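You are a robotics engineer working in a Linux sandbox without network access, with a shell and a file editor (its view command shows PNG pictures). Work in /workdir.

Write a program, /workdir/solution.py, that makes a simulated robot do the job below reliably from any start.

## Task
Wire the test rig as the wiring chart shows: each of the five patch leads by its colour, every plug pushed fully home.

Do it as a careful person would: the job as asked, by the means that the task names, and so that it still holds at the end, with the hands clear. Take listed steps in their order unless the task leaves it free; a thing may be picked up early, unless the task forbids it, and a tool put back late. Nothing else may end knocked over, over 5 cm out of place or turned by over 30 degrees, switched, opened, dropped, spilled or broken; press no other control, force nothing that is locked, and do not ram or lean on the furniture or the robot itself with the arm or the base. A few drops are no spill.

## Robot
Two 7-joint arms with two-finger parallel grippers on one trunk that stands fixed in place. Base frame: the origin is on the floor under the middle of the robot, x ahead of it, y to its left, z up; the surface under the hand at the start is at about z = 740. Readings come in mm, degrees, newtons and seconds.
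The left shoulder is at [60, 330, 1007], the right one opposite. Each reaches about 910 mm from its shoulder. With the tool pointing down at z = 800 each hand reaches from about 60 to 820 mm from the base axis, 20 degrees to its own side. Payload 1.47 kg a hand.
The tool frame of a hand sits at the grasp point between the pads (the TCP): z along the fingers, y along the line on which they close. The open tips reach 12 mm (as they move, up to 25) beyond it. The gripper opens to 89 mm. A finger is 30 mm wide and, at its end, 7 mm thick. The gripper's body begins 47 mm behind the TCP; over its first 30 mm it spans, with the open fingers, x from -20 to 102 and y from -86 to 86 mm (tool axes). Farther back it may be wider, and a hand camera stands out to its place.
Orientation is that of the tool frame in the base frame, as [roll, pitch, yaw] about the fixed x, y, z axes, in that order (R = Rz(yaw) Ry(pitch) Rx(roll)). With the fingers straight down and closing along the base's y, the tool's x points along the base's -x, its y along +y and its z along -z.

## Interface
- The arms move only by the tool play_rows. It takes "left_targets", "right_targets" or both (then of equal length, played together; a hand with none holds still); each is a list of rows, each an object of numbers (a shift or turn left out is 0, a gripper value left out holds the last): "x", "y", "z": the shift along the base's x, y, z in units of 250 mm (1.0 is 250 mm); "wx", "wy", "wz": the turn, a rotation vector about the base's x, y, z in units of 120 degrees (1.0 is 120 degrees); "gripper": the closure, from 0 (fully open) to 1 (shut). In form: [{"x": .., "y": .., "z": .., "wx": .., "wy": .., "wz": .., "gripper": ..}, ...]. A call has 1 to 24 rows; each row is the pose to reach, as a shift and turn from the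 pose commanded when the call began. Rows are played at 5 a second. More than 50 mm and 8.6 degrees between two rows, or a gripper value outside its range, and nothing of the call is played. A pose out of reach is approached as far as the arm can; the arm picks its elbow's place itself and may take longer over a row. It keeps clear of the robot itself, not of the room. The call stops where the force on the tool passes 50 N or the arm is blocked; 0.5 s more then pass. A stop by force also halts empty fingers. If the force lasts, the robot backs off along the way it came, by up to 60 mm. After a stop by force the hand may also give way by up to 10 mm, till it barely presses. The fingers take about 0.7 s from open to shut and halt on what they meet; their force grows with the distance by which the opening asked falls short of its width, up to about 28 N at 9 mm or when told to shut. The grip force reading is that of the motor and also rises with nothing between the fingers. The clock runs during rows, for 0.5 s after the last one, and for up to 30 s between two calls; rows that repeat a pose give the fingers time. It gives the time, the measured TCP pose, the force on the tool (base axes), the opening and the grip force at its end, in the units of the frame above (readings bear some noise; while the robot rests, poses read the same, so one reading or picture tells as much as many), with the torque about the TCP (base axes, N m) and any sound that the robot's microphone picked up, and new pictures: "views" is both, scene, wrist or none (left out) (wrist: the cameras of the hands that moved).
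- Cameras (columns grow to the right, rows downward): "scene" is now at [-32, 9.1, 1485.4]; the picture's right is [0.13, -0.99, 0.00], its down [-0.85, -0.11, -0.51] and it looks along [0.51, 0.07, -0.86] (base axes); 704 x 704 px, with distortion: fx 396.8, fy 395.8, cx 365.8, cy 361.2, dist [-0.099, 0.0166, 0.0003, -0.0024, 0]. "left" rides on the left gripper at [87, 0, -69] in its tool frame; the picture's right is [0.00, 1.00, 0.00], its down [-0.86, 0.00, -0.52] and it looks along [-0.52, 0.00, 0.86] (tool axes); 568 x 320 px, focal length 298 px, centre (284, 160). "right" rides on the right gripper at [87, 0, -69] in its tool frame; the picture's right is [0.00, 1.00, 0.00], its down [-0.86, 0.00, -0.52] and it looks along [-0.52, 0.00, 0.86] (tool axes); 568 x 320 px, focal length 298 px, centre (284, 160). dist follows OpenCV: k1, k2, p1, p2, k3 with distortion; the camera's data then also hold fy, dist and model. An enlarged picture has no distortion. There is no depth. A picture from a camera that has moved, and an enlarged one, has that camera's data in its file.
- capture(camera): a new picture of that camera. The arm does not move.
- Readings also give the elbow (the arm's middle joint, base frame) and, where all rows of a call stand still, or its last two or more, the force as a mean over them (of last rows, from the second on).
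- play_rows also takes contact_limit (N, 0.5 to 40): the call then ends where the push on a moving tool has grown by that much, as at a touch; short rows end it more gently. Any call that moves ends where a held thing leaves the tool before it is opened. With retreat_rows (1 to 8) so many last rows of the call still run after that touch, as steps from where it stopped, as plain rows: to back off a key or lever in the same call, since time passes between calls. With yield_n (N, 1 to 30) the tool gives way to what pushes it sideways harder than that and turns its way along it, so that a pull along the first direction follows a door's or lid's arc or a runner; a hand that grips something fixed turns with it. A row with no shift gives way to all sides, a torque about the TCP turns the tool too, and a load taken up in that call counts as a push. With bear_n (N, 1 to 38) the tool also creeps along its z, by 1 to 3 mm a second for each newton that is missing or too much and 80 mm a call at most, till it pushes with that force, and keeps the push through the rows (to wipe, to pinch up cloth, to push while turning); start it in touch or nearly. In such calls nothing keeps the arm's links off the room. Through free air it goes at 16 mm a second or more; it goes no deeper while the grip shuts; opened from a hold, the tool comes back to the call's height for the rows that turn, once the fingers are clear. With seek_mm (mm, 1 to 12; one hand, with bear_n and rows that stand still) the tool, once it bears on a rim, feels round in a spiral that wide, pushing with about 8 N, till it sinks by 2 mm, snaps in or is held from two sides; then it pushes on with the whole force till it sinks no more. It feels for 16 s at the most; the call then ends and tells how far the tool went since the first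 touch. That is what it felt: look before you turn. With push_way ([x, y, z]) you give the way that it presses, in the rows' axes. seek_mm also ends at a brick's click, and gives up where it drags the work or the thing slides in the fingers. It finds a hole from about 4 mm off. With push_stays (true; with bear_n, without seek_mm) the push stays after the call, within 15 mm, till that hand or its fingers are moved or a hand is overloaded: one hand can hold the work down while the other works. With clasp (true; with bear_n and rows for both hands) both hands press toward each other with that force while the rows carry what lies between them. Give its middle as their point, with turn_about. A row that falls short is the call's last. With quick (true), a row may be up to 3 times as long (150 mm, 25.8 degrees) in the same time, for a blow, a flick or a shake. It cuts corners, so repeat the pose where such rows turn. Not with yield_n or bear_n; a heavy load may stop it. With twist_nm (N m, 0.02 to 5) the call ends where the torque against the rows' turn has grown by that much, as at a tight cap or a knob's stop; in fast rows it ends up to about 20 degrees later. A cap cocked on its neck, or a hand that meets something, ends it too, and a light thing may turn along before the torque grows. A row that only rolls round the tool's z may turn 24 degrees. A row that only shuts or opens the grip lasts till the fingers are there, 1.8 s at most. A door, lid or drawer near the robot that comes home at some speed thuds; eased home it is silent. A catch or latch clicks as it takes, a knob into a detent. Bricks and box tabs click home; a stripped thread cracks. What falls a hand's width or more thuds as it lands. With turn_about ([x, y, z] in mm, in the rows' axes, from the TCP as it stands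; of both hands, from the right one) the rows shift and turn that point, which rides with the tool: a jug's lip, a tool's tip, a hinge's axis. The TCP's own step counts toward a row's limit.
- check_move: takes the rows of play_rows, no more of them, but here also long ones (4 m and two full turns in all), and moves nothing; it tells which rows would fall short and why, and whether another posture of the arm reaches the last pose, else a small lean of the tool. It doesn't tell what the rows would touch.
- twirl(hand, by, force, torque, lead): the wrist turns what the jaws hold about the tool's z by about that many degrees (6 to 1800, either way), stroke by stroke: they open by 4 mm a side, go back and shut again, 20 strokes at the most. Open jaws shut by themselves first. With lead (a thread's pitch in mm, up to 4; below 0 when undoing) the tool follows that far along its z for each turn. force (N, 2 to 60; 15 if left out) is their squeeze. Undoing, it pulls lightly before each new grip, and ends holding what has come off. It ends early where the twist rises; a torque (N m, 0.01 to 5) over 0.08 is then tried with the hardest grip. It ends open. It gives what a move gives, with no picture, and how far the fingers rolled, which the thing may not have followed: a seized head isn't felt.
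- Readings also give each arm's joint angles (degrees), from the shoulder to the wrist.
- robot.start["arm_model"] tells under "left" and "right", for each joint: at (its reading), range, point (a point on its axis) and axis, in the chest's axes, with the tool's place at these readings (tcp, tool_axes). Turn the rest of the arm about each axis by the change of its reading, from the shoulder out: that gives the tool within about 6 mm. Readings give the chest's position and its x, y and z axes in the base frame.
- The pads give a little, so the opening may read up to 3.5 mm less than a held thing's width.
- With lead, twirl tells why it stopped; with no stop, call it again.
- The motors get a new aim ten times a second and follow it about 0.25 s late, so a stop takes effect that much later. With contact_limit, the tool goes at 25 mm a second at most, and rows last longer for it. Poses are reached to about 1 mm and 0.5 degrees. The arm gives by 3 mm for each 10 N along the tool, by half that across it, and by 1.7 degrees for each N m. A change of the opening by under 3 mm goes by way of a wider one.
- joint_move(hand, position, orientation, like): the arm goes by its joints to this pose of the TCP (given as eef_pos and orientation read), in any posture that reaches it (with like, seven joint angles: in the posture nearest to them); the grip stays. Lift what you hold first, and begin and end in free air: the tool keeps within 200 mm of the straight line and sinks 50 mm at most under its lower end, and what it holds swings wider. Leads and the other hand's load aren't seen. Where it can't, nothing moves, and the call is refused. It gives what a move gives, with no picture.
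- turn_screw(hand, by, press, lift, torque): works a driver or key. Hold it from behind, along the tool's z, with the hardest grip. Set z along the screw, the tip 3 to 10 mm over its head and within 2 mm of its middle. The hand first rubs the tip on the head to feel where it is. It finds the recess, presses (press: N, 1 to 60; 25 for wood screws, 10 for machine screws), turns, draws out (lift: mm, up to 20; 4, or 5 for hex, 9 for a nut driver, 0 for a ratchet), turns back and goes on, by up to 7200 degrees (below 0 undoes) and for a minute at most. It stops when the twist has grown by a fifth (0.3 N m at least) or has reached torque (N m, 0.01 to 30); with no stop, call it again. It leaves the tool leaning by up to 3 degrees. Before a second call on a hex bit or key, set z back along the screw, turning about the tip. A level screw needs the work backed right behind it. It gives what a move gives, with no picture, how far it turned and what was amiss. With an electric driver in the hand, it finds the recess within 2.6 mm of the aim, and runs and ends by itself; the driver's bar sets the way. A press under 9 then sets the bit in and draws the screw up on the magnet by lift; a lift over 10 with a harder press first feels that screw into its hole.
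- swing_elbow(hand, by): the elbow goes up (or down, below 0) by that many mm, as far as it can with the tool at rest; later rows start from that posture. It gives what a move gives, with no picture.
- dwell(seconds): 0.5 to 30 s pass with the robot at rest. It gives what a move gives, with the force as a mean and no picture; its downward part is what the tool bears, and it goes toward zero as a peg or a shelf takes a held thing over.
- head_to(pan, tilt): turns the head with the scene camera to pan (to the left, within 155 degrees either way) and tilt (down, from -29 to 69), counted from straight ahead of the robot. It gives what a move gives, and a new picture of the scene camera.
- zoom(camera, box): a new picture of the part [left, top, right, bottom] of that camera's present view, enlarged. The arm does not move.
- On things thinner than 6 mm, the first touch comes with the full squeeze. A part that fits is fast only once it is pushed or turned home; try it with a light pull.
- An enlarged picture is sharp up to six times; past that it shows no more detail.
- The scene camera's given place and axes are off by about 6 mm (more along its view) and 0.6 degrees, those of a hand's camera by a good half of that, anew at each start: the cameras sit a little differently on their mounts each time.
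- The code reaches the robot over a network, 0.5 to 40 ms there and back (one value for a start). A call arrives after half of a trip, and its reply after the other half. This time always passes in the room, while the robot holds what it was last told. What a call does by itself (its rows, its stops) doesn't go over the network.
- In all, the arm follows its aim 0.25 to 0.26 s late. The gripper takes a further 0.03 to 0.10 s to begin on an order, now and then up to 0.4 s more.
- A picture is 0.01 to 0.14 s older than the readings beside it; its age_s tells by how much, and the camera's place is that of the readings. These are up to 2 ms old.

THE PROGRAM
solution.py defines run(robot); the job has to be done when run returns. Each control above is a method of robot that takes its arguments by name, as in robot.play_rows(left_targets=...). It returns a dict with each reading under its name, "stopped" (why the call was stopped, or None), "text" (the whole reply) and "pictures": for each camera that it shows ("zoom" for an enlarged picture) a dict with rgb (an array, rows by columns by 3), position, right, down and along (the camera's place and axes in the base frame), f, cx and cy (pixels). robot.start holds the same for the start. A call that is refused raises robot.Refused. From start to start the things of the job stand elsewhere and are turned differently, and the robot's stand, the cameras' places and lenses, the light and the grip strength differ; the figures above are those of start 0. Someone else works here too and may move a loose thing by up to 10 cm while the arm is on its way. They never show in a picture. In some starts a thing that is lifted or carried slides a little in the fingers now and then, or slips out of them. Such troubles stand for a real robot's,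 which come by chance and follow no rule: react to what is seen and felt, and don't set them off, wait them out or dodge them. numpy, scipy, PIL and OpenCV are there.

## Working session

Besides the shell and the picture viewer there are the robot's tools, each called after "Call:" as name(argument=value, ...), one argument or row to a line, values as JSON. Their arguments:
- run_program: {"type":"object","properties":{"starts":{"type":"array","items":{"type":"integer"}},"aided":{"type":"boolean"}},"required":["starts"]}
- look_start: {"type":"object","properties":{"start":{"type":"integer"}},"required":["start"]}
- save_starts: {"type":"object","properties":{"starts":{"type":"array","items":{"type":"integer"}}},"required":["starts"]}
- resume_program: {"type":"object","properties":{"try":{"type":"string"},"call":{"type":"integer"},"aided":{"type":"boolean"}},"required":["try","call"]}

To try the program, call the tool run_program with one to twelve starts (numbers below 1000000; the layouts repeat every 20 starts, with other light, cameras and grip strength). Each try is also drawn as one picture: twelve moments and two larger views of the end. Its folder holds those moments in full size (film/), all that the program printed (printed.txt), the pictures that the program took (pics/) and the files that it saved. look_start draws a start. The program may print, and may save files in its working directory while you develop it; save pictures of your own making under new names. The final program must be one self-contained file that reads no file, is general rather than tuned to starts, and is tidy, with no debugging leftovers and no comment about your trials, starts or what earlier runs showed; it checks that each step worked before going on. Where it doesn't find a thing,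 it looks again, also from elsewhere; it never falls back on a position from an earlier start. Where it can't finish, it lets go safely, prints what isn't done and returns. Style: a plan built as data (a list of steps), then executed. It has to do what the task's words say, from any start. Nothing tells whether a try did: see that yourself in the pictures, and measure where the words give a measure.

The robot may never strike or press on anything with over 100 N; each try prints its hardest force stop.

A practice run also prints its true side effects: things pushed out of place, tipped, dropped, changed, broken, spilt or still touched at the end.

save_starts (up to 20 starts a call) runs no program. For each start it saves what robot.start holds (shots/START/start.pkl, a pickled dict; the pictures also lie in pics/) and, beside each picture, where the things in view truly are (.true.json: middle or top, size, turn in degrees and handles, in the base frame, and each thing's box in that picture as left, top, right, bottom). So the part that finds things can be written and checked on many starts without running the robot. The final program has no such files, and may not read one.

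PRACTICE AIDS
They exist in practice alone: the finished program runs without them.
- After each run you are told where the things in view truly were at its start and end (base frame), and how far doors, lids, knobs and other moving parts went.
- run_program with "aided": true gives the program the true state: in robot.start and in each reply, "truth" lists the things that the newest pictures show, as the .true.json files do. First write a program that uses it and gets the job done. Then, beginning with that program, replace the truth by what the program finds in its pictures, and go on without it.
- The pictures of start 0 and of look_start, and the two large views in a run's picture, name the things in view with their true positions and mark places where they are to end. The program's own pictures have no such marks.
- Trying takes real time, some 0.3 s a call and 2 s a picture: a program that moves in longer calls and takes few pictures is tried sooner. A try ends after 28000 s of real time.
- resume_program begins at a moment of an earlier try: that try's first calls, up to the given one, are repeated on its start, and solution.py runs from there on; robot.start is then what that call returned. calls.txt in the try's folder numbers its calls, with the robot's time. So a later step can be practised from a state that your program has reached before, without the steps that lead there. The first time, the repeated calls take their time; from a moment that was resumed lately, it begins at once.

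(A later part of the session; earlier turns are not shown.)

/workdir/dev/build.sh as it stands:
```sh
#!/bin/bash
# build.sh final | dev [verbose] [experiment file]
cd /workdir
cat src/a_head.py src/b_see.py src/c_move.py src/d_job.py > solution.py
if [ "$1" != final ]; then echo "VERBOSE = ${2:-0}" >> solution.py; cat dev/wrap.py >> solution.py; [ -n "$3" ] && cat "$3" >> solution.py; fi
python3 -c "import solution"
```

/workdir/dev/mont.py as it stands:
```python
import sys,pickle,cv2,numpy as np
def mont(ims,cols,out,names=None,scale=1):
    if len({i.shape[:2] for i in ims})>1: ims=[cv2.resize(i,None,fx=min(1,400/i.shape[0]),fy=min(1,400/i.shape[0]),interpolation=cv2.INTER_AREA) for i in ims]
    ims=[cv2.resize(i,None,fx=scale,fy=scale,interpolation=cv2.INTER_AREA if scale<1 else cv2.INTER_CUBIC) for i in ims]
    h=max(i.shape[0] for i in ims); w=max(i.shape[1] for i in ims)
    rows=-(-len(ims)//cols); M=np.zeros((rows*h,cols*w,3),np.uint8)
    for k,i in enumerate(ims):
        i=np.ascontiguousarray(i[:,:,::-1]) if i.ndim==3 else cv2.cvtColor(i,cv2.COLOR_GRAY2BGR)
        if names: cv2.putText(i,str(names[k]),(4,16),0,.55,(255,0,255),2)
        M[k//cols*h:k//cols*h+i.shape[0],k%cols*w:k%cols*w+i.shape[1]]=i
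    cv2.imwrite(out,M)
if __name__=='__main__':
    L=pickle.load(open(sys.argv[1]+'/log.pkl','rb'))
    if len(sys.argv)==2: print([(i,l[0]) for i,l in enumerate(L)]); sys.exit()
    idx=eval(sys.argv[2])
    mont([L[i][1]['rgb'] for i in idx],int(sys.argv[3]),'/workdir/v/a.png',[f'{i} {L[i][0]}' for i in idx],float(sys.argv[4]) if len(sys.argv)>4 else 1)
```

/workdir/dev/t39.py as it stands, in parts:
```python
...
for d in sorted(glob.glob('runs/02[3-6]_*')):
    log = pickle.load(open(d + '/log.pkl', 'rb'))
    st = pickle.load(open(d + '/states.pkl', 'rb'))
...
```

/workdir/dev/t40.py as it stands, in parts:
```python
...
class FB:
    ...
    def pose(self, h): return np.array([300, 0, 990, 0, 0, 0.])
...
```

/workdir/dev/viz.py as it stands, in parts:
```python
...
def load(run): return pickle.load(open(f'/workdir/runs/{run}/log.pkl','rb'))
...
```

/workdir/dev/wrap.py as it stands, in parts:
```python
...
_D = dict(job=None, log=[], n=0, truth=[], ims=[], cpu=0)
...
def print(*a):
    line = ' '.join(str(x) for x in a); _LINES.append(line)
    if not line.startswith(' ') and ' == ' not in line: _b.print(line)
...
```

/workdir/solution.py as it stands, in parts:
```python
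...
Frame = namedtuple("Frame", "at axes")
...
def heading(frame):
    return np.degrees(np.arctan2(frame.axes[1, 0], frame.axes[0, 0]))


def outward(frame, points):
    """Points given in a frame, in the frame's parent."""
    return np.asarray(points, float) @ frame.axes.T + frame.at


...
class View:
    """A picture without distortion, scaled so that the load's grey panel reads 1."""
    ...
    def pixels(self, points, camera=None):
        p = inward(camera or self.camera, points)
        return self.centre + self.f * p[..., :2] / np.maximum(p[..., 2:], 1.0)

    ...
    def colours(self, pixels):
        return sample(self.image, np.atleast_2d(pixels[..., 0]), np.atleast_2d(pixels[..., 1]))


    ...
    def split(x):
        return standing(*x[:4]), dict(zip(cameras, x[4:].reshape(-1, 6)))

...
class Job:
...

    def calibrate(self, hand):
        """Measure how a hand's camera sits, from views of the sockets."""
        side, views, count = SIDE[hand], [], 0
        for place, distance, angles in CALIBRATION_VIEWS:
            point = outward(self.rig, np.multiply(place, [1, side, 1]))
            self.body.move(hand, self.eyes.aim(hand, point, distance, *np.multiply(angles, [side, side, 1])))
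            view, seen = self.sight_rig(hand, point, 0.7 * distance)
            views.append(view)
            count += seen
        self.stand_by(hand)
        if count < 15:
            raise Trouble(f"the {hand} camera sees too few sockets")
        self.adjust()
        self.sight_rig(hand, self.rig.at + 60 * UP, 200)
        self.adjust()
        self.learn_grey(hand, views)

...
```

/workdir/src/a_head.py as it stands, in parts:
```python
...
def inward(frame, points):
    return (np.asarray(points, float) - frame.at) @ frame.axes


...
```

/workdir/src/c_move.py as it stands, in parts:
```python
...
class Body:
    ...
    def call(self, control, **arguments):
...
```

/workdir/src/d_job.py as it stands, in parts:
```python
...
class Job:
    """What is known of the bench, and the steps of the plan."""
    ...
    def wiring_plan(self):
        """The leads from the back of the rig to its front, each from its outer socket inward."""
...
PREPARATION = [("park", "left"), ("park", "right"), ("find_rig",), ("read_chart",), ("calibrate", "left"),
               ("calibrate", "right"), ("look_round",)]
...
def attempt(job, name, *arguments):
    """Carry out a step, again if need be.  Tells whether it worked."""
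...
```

```bash
cd /workdir; sed -n '/connect (.green., .SUPPLY EARTH/,$p' runs/035_start153/dev.txt | cut -c1-220 | grep -v "== park\|== recover\|rig now\|look_round" | head -150
```

```text
458.6 call 289 == connect ('green', 'SUPPLY EARTH') cpu 50
  stereo #65 green [382.0, 339.0, 752.0] true [([380.0, 337.0, 751.0], -82.0, 90), ([385.0, 298.0, 751.0], -82.0, 90)]
     found c[385.1, 297.1, 752.2] psi 7 tilt 92.8 roll -2 [0.94, 0.93] clutter 0.06
     found c[379.7, 336.7, 752.5] psi 8 tilt 90.9 roll 0 [0.94, 0.89] clutter 0.023
  refit #67 c[379.9, 336.8, 752.4] psi 8 tilt 90.9 roll -0 [0.96] true [([380.0, 337.0, 751.0], -82.0, 90)]
  closed left pose [401.0, 340.0, 772.0, 8.0, -0.0, 61.0] nominal [-8.2  0.  25.3] held [-8.5 -0.  25.7] w 13.2 true [([380.0, 339.0, 752.0], -83.0, 90)]
  way in left yaw 0 gate rise 10 cramp 0
  grip #69 c[413.5, 188.5, 861.3] psi -161 tilt 0.3 roll 24 [0.94 0.84] true [([414.0, 189.0, 861.0], -90.0, 1)] held [-9.2  0.  25.6] slant 60.2 anchors [[0.2, 0.2, 0.0], [-0.2, -1.1, 0.0]]
   settled 0 [ 0.3  0.4 -0. ]
   probe False [ 0.1  0.3 -7.8]
    513.2 l n8 [392.3, 188.4, 847.7, -0.4, -0.4, -30.5] F [-4.2, 4.28, 16.34] w 13.0 23.0 q [52, -20, -34, 163, -80, 19, -89] el 1300 heard: snap
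   pressed 20 clearance 3.0 True sunk 8.5 F [-4.9, 4.2, 19.3] T [0.13, -0.21, 0.09]
   pressed 20 clearance 2.9 True sunk 0.1 F [-3.9, 2.5, 18.2] T [0.1, -0.26, 0.04]
  after SUPPLY EARTH [412.9 188.  815.4] [([413.0, 188.0, 827.0], -90.0, 0), ([208.0, 162.0, 722.0], -62.0, 48)]
518.7 call 319 == connect ('green', 'BRIDGE EARTH') cpu 57
  stereo #71 green [300.0, 76.0, 760.0] true [([413.0, 188.0, 827.0], -90.0, 0), ([208.0, 162.0, 722.0], -62.0, 48)]
  stereo #76 green [372.0, 137.0, 752.0] true [([413.0, 188.0, 827.0], -90.0, 0), ([208.0, 162.0, 722.0], -62.0, 48)]
     found c[411.4, 187.1, 823.9] psi 127 tilt 4.1 roll 44 [0.75, 0.69] clutter 0.092
  stereo #78 green [461.0, 208.0, 752.0] true [([413.0, 188.0, 827.0], -90.0, 0), ([208.0, 162.0, 722.0], -62.0, 48)]
     found c[411.5, 189.6, 827.4] psi -47 tilt 10.5 roll 43 [0.81, 0.69] clutter 0.068
  stereo #80 green [253.0, 160.0, 752.0] true [([413.0, 188.0, 827.0], -90.0, 0), ([208.0, 162.0, 722.0], -62.0, 48)]
  stereo #82 green [558.0, -83.0, 752.0] true [([413.0, 188.0, 827.0], -90.0, 0), ([208.0, 162.0, 722.0], -62.0, 48)]
  stereo #84 green [309.0, 41.0, 752.0] true [([413.0, 188.0, 827.0], -90.0, 0), ([208.0, 162.0, 722.0], -62.0, 48)]
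  stereo #86 green [313.0, 341.0, 752.0] true [([413.0, 188.0, 827.0], -90.0, 0), ([208.0, 162.0, 722.0], -62.0, 48)]
  stereo #88 green [305.0, -259.0, 752.0] true [([413.0, 188.0, 827.0], -90.0, 0), ([208.0, 162.0, 722.0], -62.0, 48)]
  stereo #90 green [489.0, 39.0, 752.0] true [([413.0, 188.0, 827.0], -90.0, 0), ([208.0, 162.0, 722.0], -62.0, 48)]
  stereo #92 green [493.0, 339.0, 752.0] true [([413.0, 188.0, 827.0], -90.0, 0), ([208.0, 162.0, 722.0], -62.0, 48)]
  stereo #94 green [485.0, -261.0, 752.0] true [([413.0, 188.0, 827.0], -90.0, 0), ([208.0, 162.0, 722.0], -62.0, 48)]
672.7 call 403 == examine ('SUPPLY EARTH',) cpu 123
  standing #96 green ([0.1, -0.1, -0.2], [0.88, 0.79])
692.5 call 412 == draw_up ['left', 'SUPPLY EARTH'] cpu 124
  refit #98 c[411.7, 187.9, 825.4] psi 12 tilt 1.4 roll 11 [0.84] true [([413.0, 188.0, 827.0], -90.0, 0)]
  closed left pose [394.0, 187.0, 847.0, 2.0, -0.0, -29.0] nominal [-6.5  0.  24.3] held [-5.3 -0.  23.9] w 13.3 true [([413.0, 189.0, 827.0], -90.0, 0)]
    703.2 l n9 [395.4, 187.3, 872.0, 1.4, -0.2, -28.6] F [0.3, 1.1, 1.0] w 13.3 22.4 q [64, -30, -42, 162, -71, 32, -97] el 1278 heard: pop
  way in left yaw 0 gate rise 10 cramp 0
  grip #100 c[414.9, 188.2, 863.7] psi -165 tilt 1.5 roll 16 [0.93 0.82] true [([415.0, 188.0, 863.0], -91.0, 2)] held [-7.8 -0.3 23.2] slant 61.3 anchors [[0.2, 0.2, 0.0], [0.1, 0.3, 0.0]]
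   settled 0 [-0.3  0.3 -0.1]
    725.7 l n9 [395.3, 188.9, 856.0, -0.8, -0.3, -28.7] F [0.0, -0.1, -1.3] w 13.3 22.8 q [59, -24, -40, 163, -75, 24, -96] el 1292 stopped in row 9 (left hand): touch
   probe True [ 0.3  0.2 -7. ]
    727.9 l n8 [395.7, 188.4, 846.5, -0.5, -0.4, -29.2] F [-5.71, 5.23, 13.68] w 13.3 22.9 q [58, -21, -40, 162, -79, 21, -92] el 1293 heard: snap
   pressed 20 clearance 1.8 True sunk 9.5 F [-6.8, 7.1, 18.5] T [0.22, -0.16, 0.08]
   pressed 20 clearance 1.7 True sunk 0.1 F [-7.3, 5.2, 21.7] T [0.23, -0.24, 0.12]
  after BRIDGE EARTH [411.2  52.  795.4] [([413.0, 188.0, 827.0], -91.0, 1), ([207.0, 124.0, 722.0], -54.0, 47)]
connect green BRIDGE EARTH: no loose green plug was within reach
738.6 call 437 == connect ('green', 'BRIDGE EARTH') cpu 127
  stereo #102 green [300.0, 76.0, 760.0] true [([413.0, 188.0, 827.0], -91.0, 1), ([207.0, 124.0, 722.0], -54.0, 47)]
  stereo #107 green [377.0, 125.0, 752.0] true [([413.0, 188.0, 827.0], -91.0, 1), ([207.0, 124.0, 722.0], -54.0, 47)]
  stereo #109 green [463.0, 208.0, 752.0] true [([413.0, 188.0, 827.0], -91.0, 1), ([207.0, 124.0, 722.0], -54.0, 47)]
  stereo #111 green [295.0, 134.0, 752.0] true [([413.0, 188.0, 827.0], -91.0, 1), ([207.0, 124.0, 722.0], -54.0, 47)]
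  stereo #113 green [558.0, -83.0, 752.0] true [([413.0, 188.0, 827.0], -91.0, 1), ([207.0, 124.0, 722.0], -54.0, 47)]
  stereo #115 green [309.0, 41.0, 752.0] true [([413.0, 188.0, 827.0], -91.0, 1), ([207.0, 124.0, 722.0], -54.0, 47)]
  stereo #117 green [313.0, 341.0, 752.0] true [([413.0, 188.0, 827.0], -91.0, 1), ([207.0, 124.0, 722.0], -54.0, 47)]
  stereo #119 green [305.0, -259.0, 752.0] true [([413.0, 188.0, 827.0], -91.0, 1), ([207.0, 124.0, 722.0], -54.0, 47)]
  stereo #121 green [489.0, 39.0, 752.0] true [([413.0, 188.0, 827.0], -91.0, 1), ([207.0, 124.0, 722.0], -54.0, 47)]
  stereo #123 green [493.0, 339.0, 752.0] true [([413.0, 188.0, 827.0], -91.0, 1), ([207.0, 124.0, 722.0], -54.0, 47)]
  stereo #125 green [485.0, -261.0, 752.0] true [([413.0, 188.0, 827.0], -91.0, 1), ([207.0, 124.0, 722.0], -54.0, 47)]
893.7 call 521 == examine ('SUPPLY EARTH',) cpu 187
  standing #127 green ([0.3, -0.2, 0.1], [0.9, 0.76])
907.8 call 530 == draw_up ['left', 'SUPPLY EARTH'] cpu 187
  refit #129 c[411.8, 187.9, 825.5] psi -20 tilt 1.6 roll -19 [0.83] true [([413.0, 188.0, 827.0], -91.0, 1)]
  closed left pose [395.0, 188.0, 847.0, 0.0, 1.0, -28.0] nominal [-6.5  0.  24.3] held [-7.1 -0.  23.9] w 13.1 true [([413.0, 188.0, 827.0], -91.0, 1)]
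    918.2 l n9 [394.6, 187.3, 870.7, 0.2, 0.6, -28.5] F [0.3, -0.3, -0.1] w 13.1 23.1 q [64, -29, -42, 162, -71, 31, -98] el 1282 heard: pop
  way in left yaw 0 gate rise 10 cramp 0
  grip #131 c[415.8, 188.5, 863.6] psi 167 tilt 0.7 roll -14 [0.93 0.82] true [([416.0, 189.0, 863.0], -91.0, 1)] held [-9.4 -0.1 22.6] slant 60.5 anchors [[0.3, 0.3, 0.0], [0.2, -0.2, 0.0]]
   settled 2 [-0.2  0.6 -0.2]
    942.1 l n9 [393.6, 188.4, 855.3, -0.4, 0.2, -29.3] F [0.5, -0.9, -3.3] w 13.1 22.8 q [57, -24, -38, 163, -75, 24, -95] el 1292 stopped in row 9 (left hand): touch
   probe True [-0.2  0.2 -6.2]
    944.2 l n8 [394.0, 188.1, 845.1, -0.5, 0.2, -30.0] F [-6.13, 5.4, 15.22] w 13.1 23.0 q [56, -20, -38, 163, -81, 21, -89] el 1296 heard: snap
   pressed 20 clearance 0.4 True sunk 10.2 F [-6.9, 6.8, 18.9] T [0.17, -0.18, 0.06]
   pressed 20 clearance 5.4 True sunk 0.8 F [-9.4, 5.9, 22.8] T [0.15, -0.21, 0.12]
   pressed 22 clearance 5.3 True sunk 0.1 F [-5.3, 4.6, 22.2] T [0.1, -0.32, 0.08]
  after BRIDGE EARTH [411.2  52.  795.4] [([414.0, 188.0, 827.0], -91.0, 1), ([207.0, 127.0, 722.0], -57.0, 48)]
connect green BRIDGE EARTH: no loose green plug was within reach
961.9 call 562 == connect ('green', 'BRIDGE EARTH') cpu 190
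  stereo #133 green [300.0, 76.0, 760.0] true [([414.0, 188.0, 827.0], -91.0, 1), ([207.0, 127.0, 722.0], -57.0, 48)]
  stereo #138 green [380.0, 123.0, 752.0] true [([414.0, 188.0, 827.0], -91.0, 1), ([207.0, 127.0, 722.0], -57.0, 48)]
  stereo #140 green [463.0, 208.0, 752.0] true [([414.0, 188.0, 827.0], -91.0, 1), ([207.0, 127.0, 722.0], -57.0, 48)]
  stereo #142 green [285.0, 134.0, 752.0] true [([414.0, 188.0, 827.0], -91.0, 1), ([207.0, 127.0, 722.0], -57.0, 48)]
  stereo #144 green [558.0, -83.0, 752.0] true [([414.0, 188.0, 827.0], -91.0, 1), ([207.0, 127.0, 722.0], -57.0, 48)]
  stereo #146 green [309.0, 41.0, 752.0] true [([414.0, 188.0, 827.0], -91.0, 1), ([207.0, 127.0, 722.0], -57.0, 48)]
  stereo #148 green [313.0, 341.0, 752.0] true [([414.0, 188.0, 827.0], -91.0, 1), ([207.0, 127.0, 722.0], -57.0, 48)]
  stereo #150 green [305.0, -259.0, 752.0] true [([414.0, 188.0, 827.0], -91.0, 1), ([207.0, 127.0, 722.0], -57.0, 48)]
  stereo #152 green [489.0, 39.0, 752.0] true [([414.0, 188.0, 827.0], -91.0, 1), ([207.0, 127.0, 722.0], -57.0, 48)]
  stereo #154 green [493.0, 339.0, 752.0] true [([414.0, 188.0, 827.0], -91.0, 1), ([207.0, 127.0, 722.0], -57.0, 48)]
  stereo #156 green [485.0, -261.0, 752.0] true [([414.0, 188.0, 827.0], -91.0, 1), ([207.0, 127.0, 722.0], -57.0, 48)]
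1106.0 call 646 == examine ('SUPPLY EARTH',) cpu 242
  standing #158 green ([0.3, -0.2, 0.2], [0.87, 0.77])
1119.8 call 655 == draw_up ['left', 'SUPPLY EARTH'] cpu 243
  refit #160 c[411.6, 187.9, 825.5] psi -32 tilt 1.7 roll -31 [0.84] true [([414.0, 188.0, 827.0], -91.0, 1)]
  closed left pose [394.0, 188.0, 847.0, -1.0, 1.0, -29.0] nominal [-6.5  0.  24.3] held [-5.4 -0.  24.8] w 13.0 true [([414.0, 188.0, 827.0], -91.0, 1)]
    1131.2 l n9 [395.1, 187.4, 872.6, -1.2, 0.8, -28.7] F [-0.3, -0.2, 0.2] w 13.0 22.6 q [63, -30, -42, 162, -71, 31, -100] el 1281 heard: pop
  way in left yaw 0 gate rise 10 cramp 0
  grip #162 c[414.6, 187.8, 862.2] psi -6 tilt 2.2 roll -6 [0.92 0.86] true [([415.0, 188.0, 862.0], -90.0, 3)] held [-7.8 -0.4 24.5] slant 57.9 anchors [[0.5, 0.2, 0.0], [0.1, -1.2, 0.0]]
   settled 3 [ 0.4 -0.1  0.2]
   probe False [ 0.4 -0.1 -9. ]
    1157.5 l n8 [393.5, 188.6, 846.6, -0.8, -0.1, -32.8] F [-5.76, 4.61, 16.54] w 13.2 23.3 q [54, -20, -36, 163, -88, 20, -82] el 1296 heard: snap
   pressed 20 clearance 1.9 True sunk 7.4 F [-6.7, 5.7, 18.8] T [0.19, -0.21, 0.09]
   pressed 20 clearance 1.7 True sunk 0.2 F [-6.6, 3.6, 21.7] T [0.1, -0.28, 0.07]
  after BRIDGE EARTH [411.2  52.  795.4] [([413.0, 188.0, 827.0], -91.0, 0), ([208.0, 124.0, 722.0], -56.0, 47)]
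connect green BRIDGE EARTH: no loose green plug was within reach
1167.9 call 684 == connect ('green', 'BRIDGE EARTH') cpu 245
  stereo #164 green [300.0, 76.0, 760.0] true [([413.0, 188.0, 827.0], -91.0, 0), ([208.0, 124.0, 722.0], -56.0, 47)]
  stereo #169 green [378.0, 123.0, 752.0] true [([413.0, 188.0, 827.0], -91.0, 0), ([208.0, 124.0, 722.0], -56.0, 47)]
  stereo #171 green [461.0, 208.0, 752.0] true [([413.0, 188.0, 827.0], -91.0, 0), ([208.0, 124.0, 722.0], -56.0, 47)]
     found c[411.3, 189.8, 827.3] psi -47 tilt 10.6 roll 43 [0.82, 0.69] clutter 0.059
  stereo #173 green [558.0, -83.0, 752.0] true [([413.0, 188.0, 827.0], -91.0, 0), ([208.0, 124.0, 722.0], -56.0, 47)]
  stereo #175 green [439.0, 54.0, 752.0] true [([413.0, 188.0, 827.0], -91.0, 0), ([208.0, 124.0, 722.0], -56.0, 47)]
  stereo #177 green [309.0, 41.0, 752.0] true [([413.0, 188.0, 827.0], -91.0, 0), ([208.0, 124.0, 722.0], -56.0, 47)]
  stereo #179 green [313.0, 341.0, 752.0] true [([413.0, 188.0, 827.0], -91.0, 0), ([208.0, 124.0, 722.0], -56.0, 47)]
  stereo #181 green [305.0, -259.0, 752.0] true [([413.0, 188.0, 827.0], -91.0, 0), ([208.0, 124.0, 722.0], -56.0, 47)]
  stereo #183 green [489.0, 39.0, 752.0] true [([413.0, 188.0, 827.0], -91.0, 0), ([208.0, 124.0, 722.0], -56.0, 47)]
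  stereo #185 green [493.0, 339.0, 752.0] true [([413.0, 188.0, 827.0], -91.0, 0), ([208.0, 124.0, 722.0], -56.0, 47)]
  stereo #187 green [485.0, -261.0, 752.0] true [([413.0, 188.0, 827.0], -91.0, 0), ([208.0, 124.0, 722.0], -56.0, 47)]
1312.4 call 768 == examine ('SUPPLY EARTH',) cpu 296
  standing #189 green ([-0.0, -0.3, 0.1], [0.88, 0.81])
1326.8 call 777 == draw_up ['left', 'SUPPLY EARTH'] cpu 297
  refit #191 c[411.5, 188.1, 825.5] psi -27 tilt 1.4 roll -25 [0.84] true [([413.0, 188.0, 827.0], -91.0, 0)]
  closed left pose [394.0, 187.0, 847.0, 4.0, 1.0, -29.0] nominal [-6.5  0.  24.3] held [-6.6 -0.  23.7] w 13.1 true [([413.0, 188.0, 827.0], -87.0, 0)]
    1338.1 l n9 [393.4, 187.4, 871.2, 3.5, 0.8, -29.1] F [0.0, 0.3, -0.5] w 12.8 4.9 q [68, -31, -44, 162, -73, 36, -93] el 1280 heard: pop
  after BRIDGE EARTH [411.2  52.  795.4] [([412.0, 189.0, 852.0], -87.0, 3), ([207.0, 122.0, 722.0], -46.0, 48)]
connect green BRIDGE EARTH: the plug left the fingers
1343.9 call 789 == connect ('green', 'BRIDGE EARTH') cpu 297
    1346.4 l n9 [404.9, 410.8, 909.1, -0.4, -50.2, -0.3] F [-0.6, 0.4, -0.3] w 24.0 0.1 q [65, -91, -82, 129, -38, 84, -166] el 1008 heard: thud
  stereo #195 green [410.0, 428.0, 752.0] true [([409.0, 429.0, 751.0], 26.0, 90), ([391.0, 334.0, 752.0], -129.0, 91)]
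     found c[390.7, 332.7, 751.5] psi 53 tilt 90.9 roll 0 [0.93, 0.97] clutter 0.026
     found c[408.5, 428.6, 752.3] psi -64 tilt 91.6 roll -2 [0.94, 0.9] clutter 0.018
   cannot reach left [418.0, 410.0, 774.0, -64.0, 0.0, 47.0]
   cannot reach left [418.0, 410.0, 776.0, -64.0, 0.0, 47.0]
   cannot reach left [417.0, 411.0, 775.0, -64.0, 0.0, 38.0]
   cannot reach left [417.0, 411.0, 777.0, -64.0, 0.0, 38.0]
  refit #197 c[390.3, 333.1, 752.0] psi 52 tilt 91.0 roll 1 [0.9] true [([391.0, 333.0, 752.0], -128.0, 91)]
  closed left pose [403.0, 350.0, 771.0, 52.0, -0.0, 61.0] nominal [-8.2  0.  25.3] held [-7.1 -0.  25.2] w 17.6 true [([390.0, 334.0, 755.0], 146.0, 92)]
  way in left yaw 0 gate rise 10 cramp 0
  grip #199 c[408.5, 51.8, 842.6] psi -2 tilt 1.1 roll -1 [0.47 0.78] true [([409.0, 52.0, 842.0], 29.0, 2)] held [-5.4 -0.4 22.3] slant 59.0 anchors [[0.0, 0.1, 0.0], [-0.2, -0.6, 0.0]]
   settled 1 [-0.   0.   0.5]
   probe False [ 0.3 -0.2 -6.2]
    1395.0 l n8 [395.5, 52.2, 824.9, -0.4, -0.1, -31.5] F [-3.56, 3.82, 15.04] w 13.0 23.3 q [60, 2, -18, 147, -71, 21, -72] el 1300 heard: snap
   pressed 20 clearance 0.2 True sunk 11.7 F [-5.6, 5.2, 21.3] T [0.17, -0.21, 0.09]
   pressed 20 clearance 6.3 True sunk 0.5 F [-5.7, 7.3, 19.5] T [0.18, -0.14, 0.11]
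   pressed 22 clearance 6.4 True sunk -0.1 F [-5.1, 6.7, 20.7] T [0.16, -0.25, 0.11]
  after BRIDGE EARTH [411.2  52.  795.4] [([371.0, -6.0, 746.0], -106.0, 90), ([412.0, 52.0, 807.0], 0.0, 1)]
1406.5 call 827 == inspect () cpu 304
  standing #202 yellow ([-0.2, 0.0, 0.2], [0.0, 0.74, 0.86, 0.9])
  standing #202 yellow ([-0.2, 0.2, 0.4], [0.0, 0.57, 0.64, 0.94])
  standing #202 red ([-0.2, -0.1, 0.7], [0.95, 0.93, 0.0, 0.61])
  standing #202 red ([-0.1, 0.2, 1.8], [0.52, 0.37, 0.0, 0.46])
1411.2 call 834 == examine ('BRIDGE DC +',) cpu 309
  standing #206 red ([0.3, -0.0, 1.2], [0.92, 0.85])
  standing #202 black ([-0.4, 0.1, -0.1], [0.81, 0.86, 0.0, 0.45])
  standing #202 black ([0.1, 0.1, -0.1], [0.91, 0.8, 0.0, 0.44])
```

```bash
cd /workdir; python3 dev/mont.py runs/035_start153 "[69,70,73,74,100,101,104,105]" 4 0.7; ls runs/035_start153/film
```

```text
00_0s.png
01_43s.png
02_92s.png
03_150s.png
04_236s.png
05_373s.png
06_521s.png
07_683s.png
08_846s.png
09_1045s.png
10_1303s.png
11_1599s.png
```

View /workdir/v/a.png

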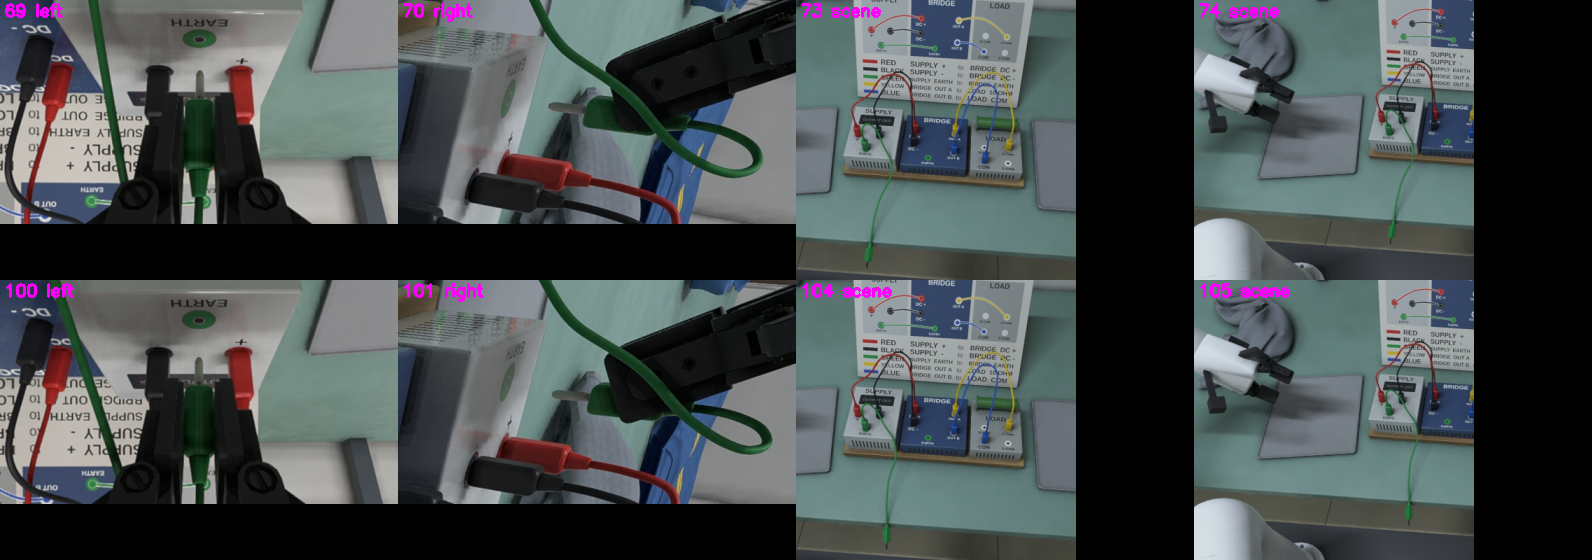

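```bash
cd /workdir; cat > dev/t41.py <<'EOF'
import sys, re, glob, pickle; sys.path.insert(0, '/workdir')
from solution import *
done = {}
for d in sorted(glob.glob('runs/0[23][0-9]_*'), reverse=True):
    n = int(d.split('start')[1]) % 20
    if n in done: continue
    try: log = pickle.load(open(d + '/log.pkl', 'rb'))
    except Exception: continue
    L = [e for e in log if e[0] == 'scene' and e[3]['rig'] is not None and e[3]['step'] and e[3]['step'][0] == 'calibrate']
    if len(L) < 2: continue
    cam, pic, st, info = L[0]; rig = Frame(*info['rig']); v = View(pic, info['error'], info['grey'])
    xs, ys = np.meshgrid(np.arange(0, -320, -2.), np.arange(300, -300, -2.), indexing='ij')
    P = outward(rig, np.stack([xs, ys, 0 * xs], -1)); im = np.clip(v.colours(v.pixels(P)) * 150, 0, 255).astype(np.uint8)
    for x in (-200, -250): im[int(-x / 2), ::4] = (255, 0, 0)
    cv2.putText(im, f'{n} {rig.at[0]:.0f} {heading(rig):.0f}', (3, 13), 0, .45, (255, 255, 0), 1, cv2.LINE_AA)
    done[n] = im
ims = [done[k] for k in sorted(done)]; ims += [0 * ims[0]] * (-len(ims) % 5)
cv2.imwrite('v/a.png', np.vstack([np.hstack(ims[i:i + 5]) for i in range(0, len(ims), 5)])[:, :, ::-1])
EOF
dev/build.sh final; python3 dev/t41.py
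```

```text
(no output)
```

View /workdir/v/a.png

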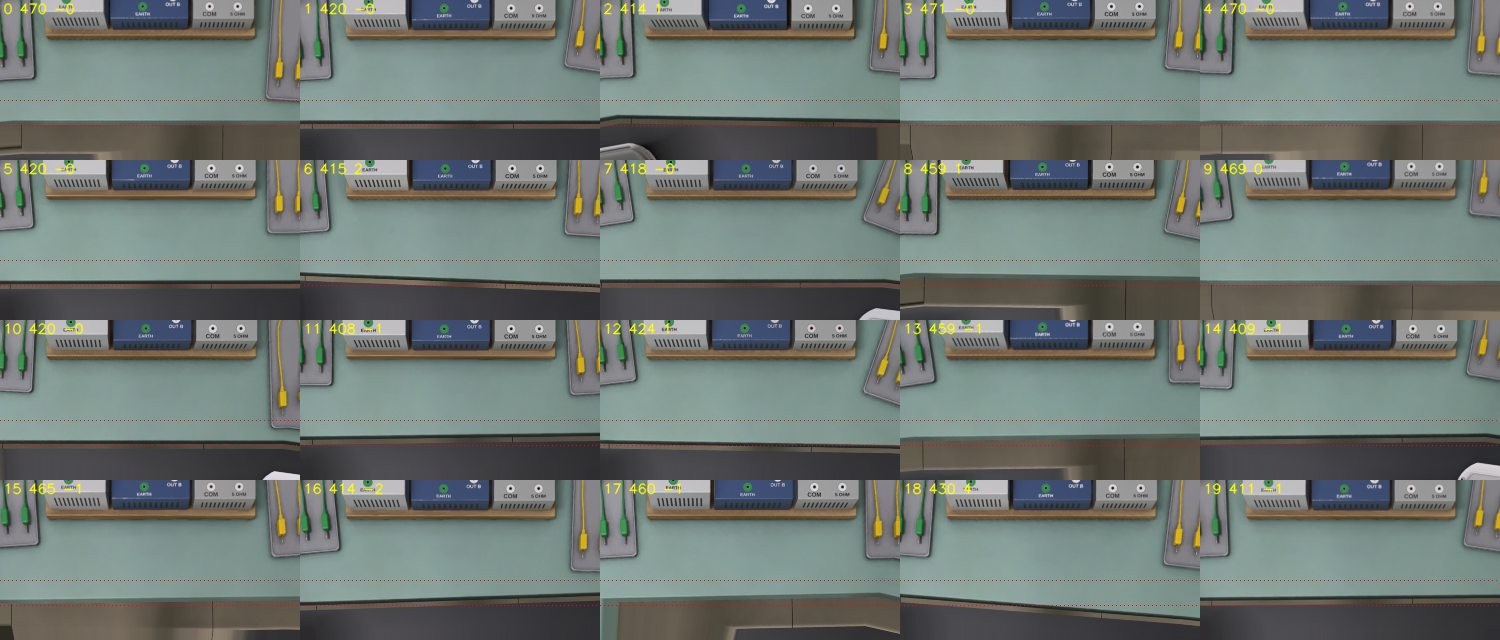

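```bash
cd /workdir; cat > dev/e12.py <<'EOF'
def _trace(job, colour, label):
    job.body.call('zoom', camera='scene', box=[0, 0, 704, 704])
    T = [(inward(job.rig, t['centre']).round(0).tolist(), t.get('tilt')) for t in _D['reply'].get('truth', []) if t['name'] in (colour + ' banana plug', colour + ' patch lead')]
    print('  trace', colour, label, T)
_lay0 = Job.lay_other_end
def _lay(self, hand, colour, socket):
    m = self.body.move; n = [0]
    def mv(*a, **k):
        r = m(*a, **k); n[0] += 1
        if n[0] > 1: _trace(self, colour, f"{n[0]} {inward(self.rig, self.body.pose(hand)[:3]).round(0).tolist()}")
        return r
    self.body.move = mv
    try: _lay0(self, hand, colour, socket)
    finally: del self.body.move
Job.lay_other_end = _lay
def experiment(robot):
    job = _D['job'] = Job(robot)
    for step in PREPARATION: attempt(job, *step)
    for step in job.wiring_plan()[::2]:
        attempt(job, *step); _trace(job, step[1], 'end')
EOF
dev/build.sh dev 0 dev/e12.py
```

```text
(no output)
```

Call:
run_program(
  starts=[153,173,168,177],
  aided=true,
)

```text
start 153: the program ran to its end; ended at 328 s after 238 calls; force stops 0; side effects: none; picture: runs/036_start153/film.png
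truly, at the start (base frame, mm): red patch lead middle [466.0, 482.0, 748.0]; red banana plug middle [359.0, 488.0, 751.0], turned -82.0 degrees; red banana plug middle [364.0, 448.0, 751.0], turned -82.0 degrees; black patch lead middle [476.0, 407.0, 748.0]; black banana plug middle [369.0, 412.0, 751.0], turned -82.0 degrees; black banana plug middle [375.0, 373.0, 751.0], turned -82.0 degrees; green patch lead middle [487.0, 332.0, 748.0]; green banana plug middle [380.0, 337.0, 751.0], turned -82.0 degrees; green banana plug middle [385.0, 298.0, 751.0], turned -82.0 degrees; yellow patch lead middle [485.0, -238.0, 748.0]; yellow banana plug middle [380.0, -216.0, 751.0], turned -91.0 degrees; yellow banana plug middle [380.0, -256.0, 751.0], turned -91.0 degrees; blue patch lead middle [484.0, -314.0, 748.0]; blue banana plug middle [379.0, -292.0, 751.0], turned -91.0 degrees; blue banana plug middle [379.0, -332.0, 751.0], turned -91.0 degrees; test rig middle [459.0, 40.0, 783.0], turned -91.0 degrees
truly, at the end (base frame, mm): red patch lead middle [443.0, 149.0, 844.0]; red banana plug middle [325.0, 112.0, 759.0], turned 107.0 degrees; red banana plug middle [450.0, 212.0, 827.0], turned -91.0 degrees; black patch lead middle [455.0, 97.0, 843.0]; black banana plug middle [340.0, 61.0, 758.0], turned 111.0 degrees; black banana plug middle [449.0, 164.0, 827.0], turned -88.0 degrees; green patch lead middle [423.0, 139.0, 843.0]; green banana plug middle [414.0, 188.0, 827.0], turned -90.0 degrees; green banana plug middle [313.0, 93.0, 758.0], turned -26.0 degrees; yellow patch lead middle [458.0, -61.0, 832.0]; yellow banana plug middle [342.0, -23.0, 760.0], turned -120.0 degrees; yellow banana plug middle [447.0, -124.0, 807.0], turned -90.0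 degrees; blue patch lead middle [439.0, -32.0, 829.0]; blue banana plug middle [329.0, -2.0, 758.0], turned -129.0 degrees; blue banana plug middle [410.0, -72.0, 807.0], turned -91.0 degrees; white banana plug middle [378.0, -371.0, 751.0], turned -98.0 degrees
calls 213 pictures 45 cpu 40

start 173: the program ran to its end; ended at 321 s after 230 calls; force stops 0; side effects: none; picture: runs/036_start173/film.png
truly, at the start (base frame, mm): red patch lead middle [466.0, 482.0, 748.0]; red banana plug middle [359.0, 488.0, 751.0], turned -82.0 degrees; red banana plug middle [364.0, 448.0, 751.0], turned -82.0 degrees; black patch lead middle [476.0, 407.0, 748.0]; black banana plug middle [369.0, 412.0, 751.0], turned -82.0 degrees; black banana plug middle [375.0, 373.0, 751.0], turned -82.0 degrees; green patch lead middle [487.0, 332.0, 748.0]; green banana plug middle [380.0, 337.0, 751.0], turned -82.0 degrees; green banana plug middle [385.0, 298.0, 751.0], turned -82.0 degrees; yellow patch lead middle [485.0, -238.0, 748.0]; yellow banana plug middle [380.0, -216.0, 751.0], turned -91.0 degrees; yellow banana plug middle [380.0, -256.0, 751.0], turned -91.0 degrees; blue patch lead middle [484.0, -314.0, 748.0]; blue banana plug middle [379.0, -292.0, 751.0], turned -91.0 degrees; blue banana plug middle [379.0, -332.0, 751.0], turned -91.0 degrees; first lead tray middle [444.0, 403.0, 744.0], turned -82.0 degrees
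truly, at the end (base frame, mm): red patch lead middle [468.0, 150.0, 826.0]; red banana plug middle [352.0, 118.0, 750.0], turned 96.0 degrees; red banana plug middle [450.0, 212.0, 827.0], turned -91.0 degrees; black patch lead middle [459.0, 124.0, 830.0]; black banana plug middle [340.0, 87.0, 758.0], turned 147.0 degrees; black banana plug middle [449.0, 164.0, 827.0], turned -90.0 degrees; green patch lead middle [439.0, 133.0, 845.0]; green banana plug middle [413.0, 188.0, 827.0], turned -91.0 degrees; green banana plug middle [334.0, 108.0, 758.0], turned -58.0 degrees; yellow patch lead middle [447.0, -68.0, 824.0]; yellow banana plug middle [321.0, -20.0, 753.0], turned -136.0 degrees; yellow banana plug middle [447.0, -124.0, 807.0], turned -91.0 degrees; blue patch lead middle [440.0, -28.0, 830.0]; blue banana plug middle [333.0, 14.0, 758.0], turned -135.0 degrees; blue banana plug middle [410.0, -72.0, 807.0], turned -91.0 degrees; white banana plug middle [378.0, -368.0, 751.0], turned -91.0 degrees
calls 205 pictures 45 cpu 41

start 168: the program ran to its end; ended at 324 s after 237 calls; force stops 0; side effects: none; picture: runs/036_start168/film.png
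truly, at the start (base frame, mm): red patch lead middle [462.0, 461.0, 748.0]; red banana plug middle [357.0, 481.0, 751.0], turned -90.0 degrees; red banana plug middle [357.0, 441.0, 751.0], turned -90.0 degrees; black patch lead middle [462.0, 385.0, 748.0]; black banana plug middle [357.0, 405.0, 751.0], turned -90.0 degrees; black banana plug middle [357.0, 365.0, 751.0], turned -90.0 degrees; green patch lead middle [462.0, 309.0, 748.0]; green banana plug middle [357.0, 329.0, 751.0], turned -90.0 degrees; green banana plug middle [357.0, 289.0, 751.0], turned -90.0 degrees; yellow patch lead middle [461.0, -252.0, 748.0]; yellow banana plug middle [362.0, -212.0, 751.0], turned -101.0 degrees; yellow banana plug middle [355.0, -252.0, 751.0], turned -101.0 degrees; blue patch lead middle [447.0, -327.0, 748.0]; blue banana plug middle [348.0, -287.0, 751.0], turned -101.0 degrees; blue banana plug middle [340.0, -326.0, 751.0], turned -101.0 degrees; test rig middle [458.0, 45.0, 783.0], turned -89.0 degrees
truly, at the end (base frame, mm): red patch lead middle [446.0, 153.0, 823.0]; red banana plug middle [323.0, 97.0, 749.0], turned 110.0 degrees; red banana plug middle [444.0, 216.0, 827.0], turned -90.0 degrees; black patch lead middle [439.0, 133.0, 824.0]; black banana plug middle [314.0, 79.0, 754.0], turned 143.0 degrees; black banana plug middle [445.0, 168.0, 827.0], turned -89.0 degrees; green patch lead middle [437.0, 141.0, 847.0]; green banana plug middle [409.0, 192.0, 827.0], turned -89.0 degrees; green banana plug middle [339.0, 81.0, 758.0], turned -33.0 degrees; yellow patch lead middle [449.0, -64.0, 823.0]; yellow banana plug middle [322.0, -21.0, 752.0], turned -140.0 degrees; yellow banana plug middle [450.0, -120.0, 807.0], turned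 -90.0 degrees; blue patch lead middle [440.0, -22.0, 830.0]; blue banana plug middle [332.0, 19.0, 758.0], turned -132.0 degrees; blue banana plug middle [412.0, -68.0, 807.0], turned -90.0 degrees; second lead tray middle [416.0, -321.0, 744.0], turned -101.0 degrees
calls 212 pictures 47 cpu 44

start 177: the program ran to its end; ended at 392 s after 286 calls; force stops 0; side effects: none; picture: runs/036_start177/film.png
truly, at the start (base frame, mm): red patch lead middle [460.0, 315.0, 748.0]; red banana plug middle [354.0, 332.0, 751.0], turned -88.0 degrees; red banana plug middle [356.0, 292.0, 751.0], turned -88.0 degrees; black patch lead middle [463.0, 239.0, 748.0]; black banana plug middle [357.0, 256.0, 751.0], turned -88.0 degrees; black banana plug middle [358.0, 216.0, 751.0], turned -88.0 degrees; green patch lead middle [465.0, 163.0, 748.0]; green banana plug middle [360.0, 180.0, 751.0], turned -88.0 degrees; green banana plug middle [361.0, 140.0, 751.0], turned -88.0 degrees; yellow patch lead middle [452.0, -380.0, 748.0]; yellow banana plug middle [348.0, -359.0, 751.0], turned -90.0 degrees; yellow banana plug middle [347.0, -399.0, 751.0], turned -90.0 degrees; blue patch lead middle [452.0, -456.0, 748.0]; blue banana plug middle [347.0, -435.0, 751.0], turned -90.0 degrees; blue banana plug middle [347.0, -475.0, 751.0], turned -90.0 degrees; first lead tray middle [431.0, 238.0, 744.0], turned -88.0 degrees
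truly, at the end (base frame, mm): red patch lead middle [459.0, -2.0, 837.0]; red banana plug middle [344.0, -52.0, 758.0], turned 125.0 degrees; red banana plug middle [451.0, 60.0, 827.0], turned -91.0 degrees; black patch lead middle [449.0, -25.0, 826.0]; black banana plug middle [325.0, -72.0, 755.0], turned 144.0 degrees; black banana plug middle [450.0, 12.0, 827.0], turned -91.0 degrees; green patch lead middle [424.0, -26.0, 832.0]; green banana plug middle [414.0, 37.0, 827.0], turned -91.0 degrees; green banana plug middle [310.0, -90.0, 754.0], turned -37.0 degrees; yellow patch lead middle [461.0, -229.0, 832.0]; yellow banana plug middle [347.0, -178.0, 757.0], turned -127.0 degrees; yellow banana plug middle [446.0, -276.0, 807.0], turned -106.0 degrees; blue patch lead middle [440.0, -195.0, 828.0]; blue banana plug middle [339.0, -136.0, 758.0], turned -147.0 degrees; blue banana plug middle [409.0, -223.0, 807.0], turned -121.0 degrees; white banana plug middle [347.0, -511.0, 751.0], turned -90.0 degrees
connect black SUPPLY -: the plug left the fingers
connect black SUPPLY -: the plug left the fingers
calls 253 pictures 57 cpu 56
```

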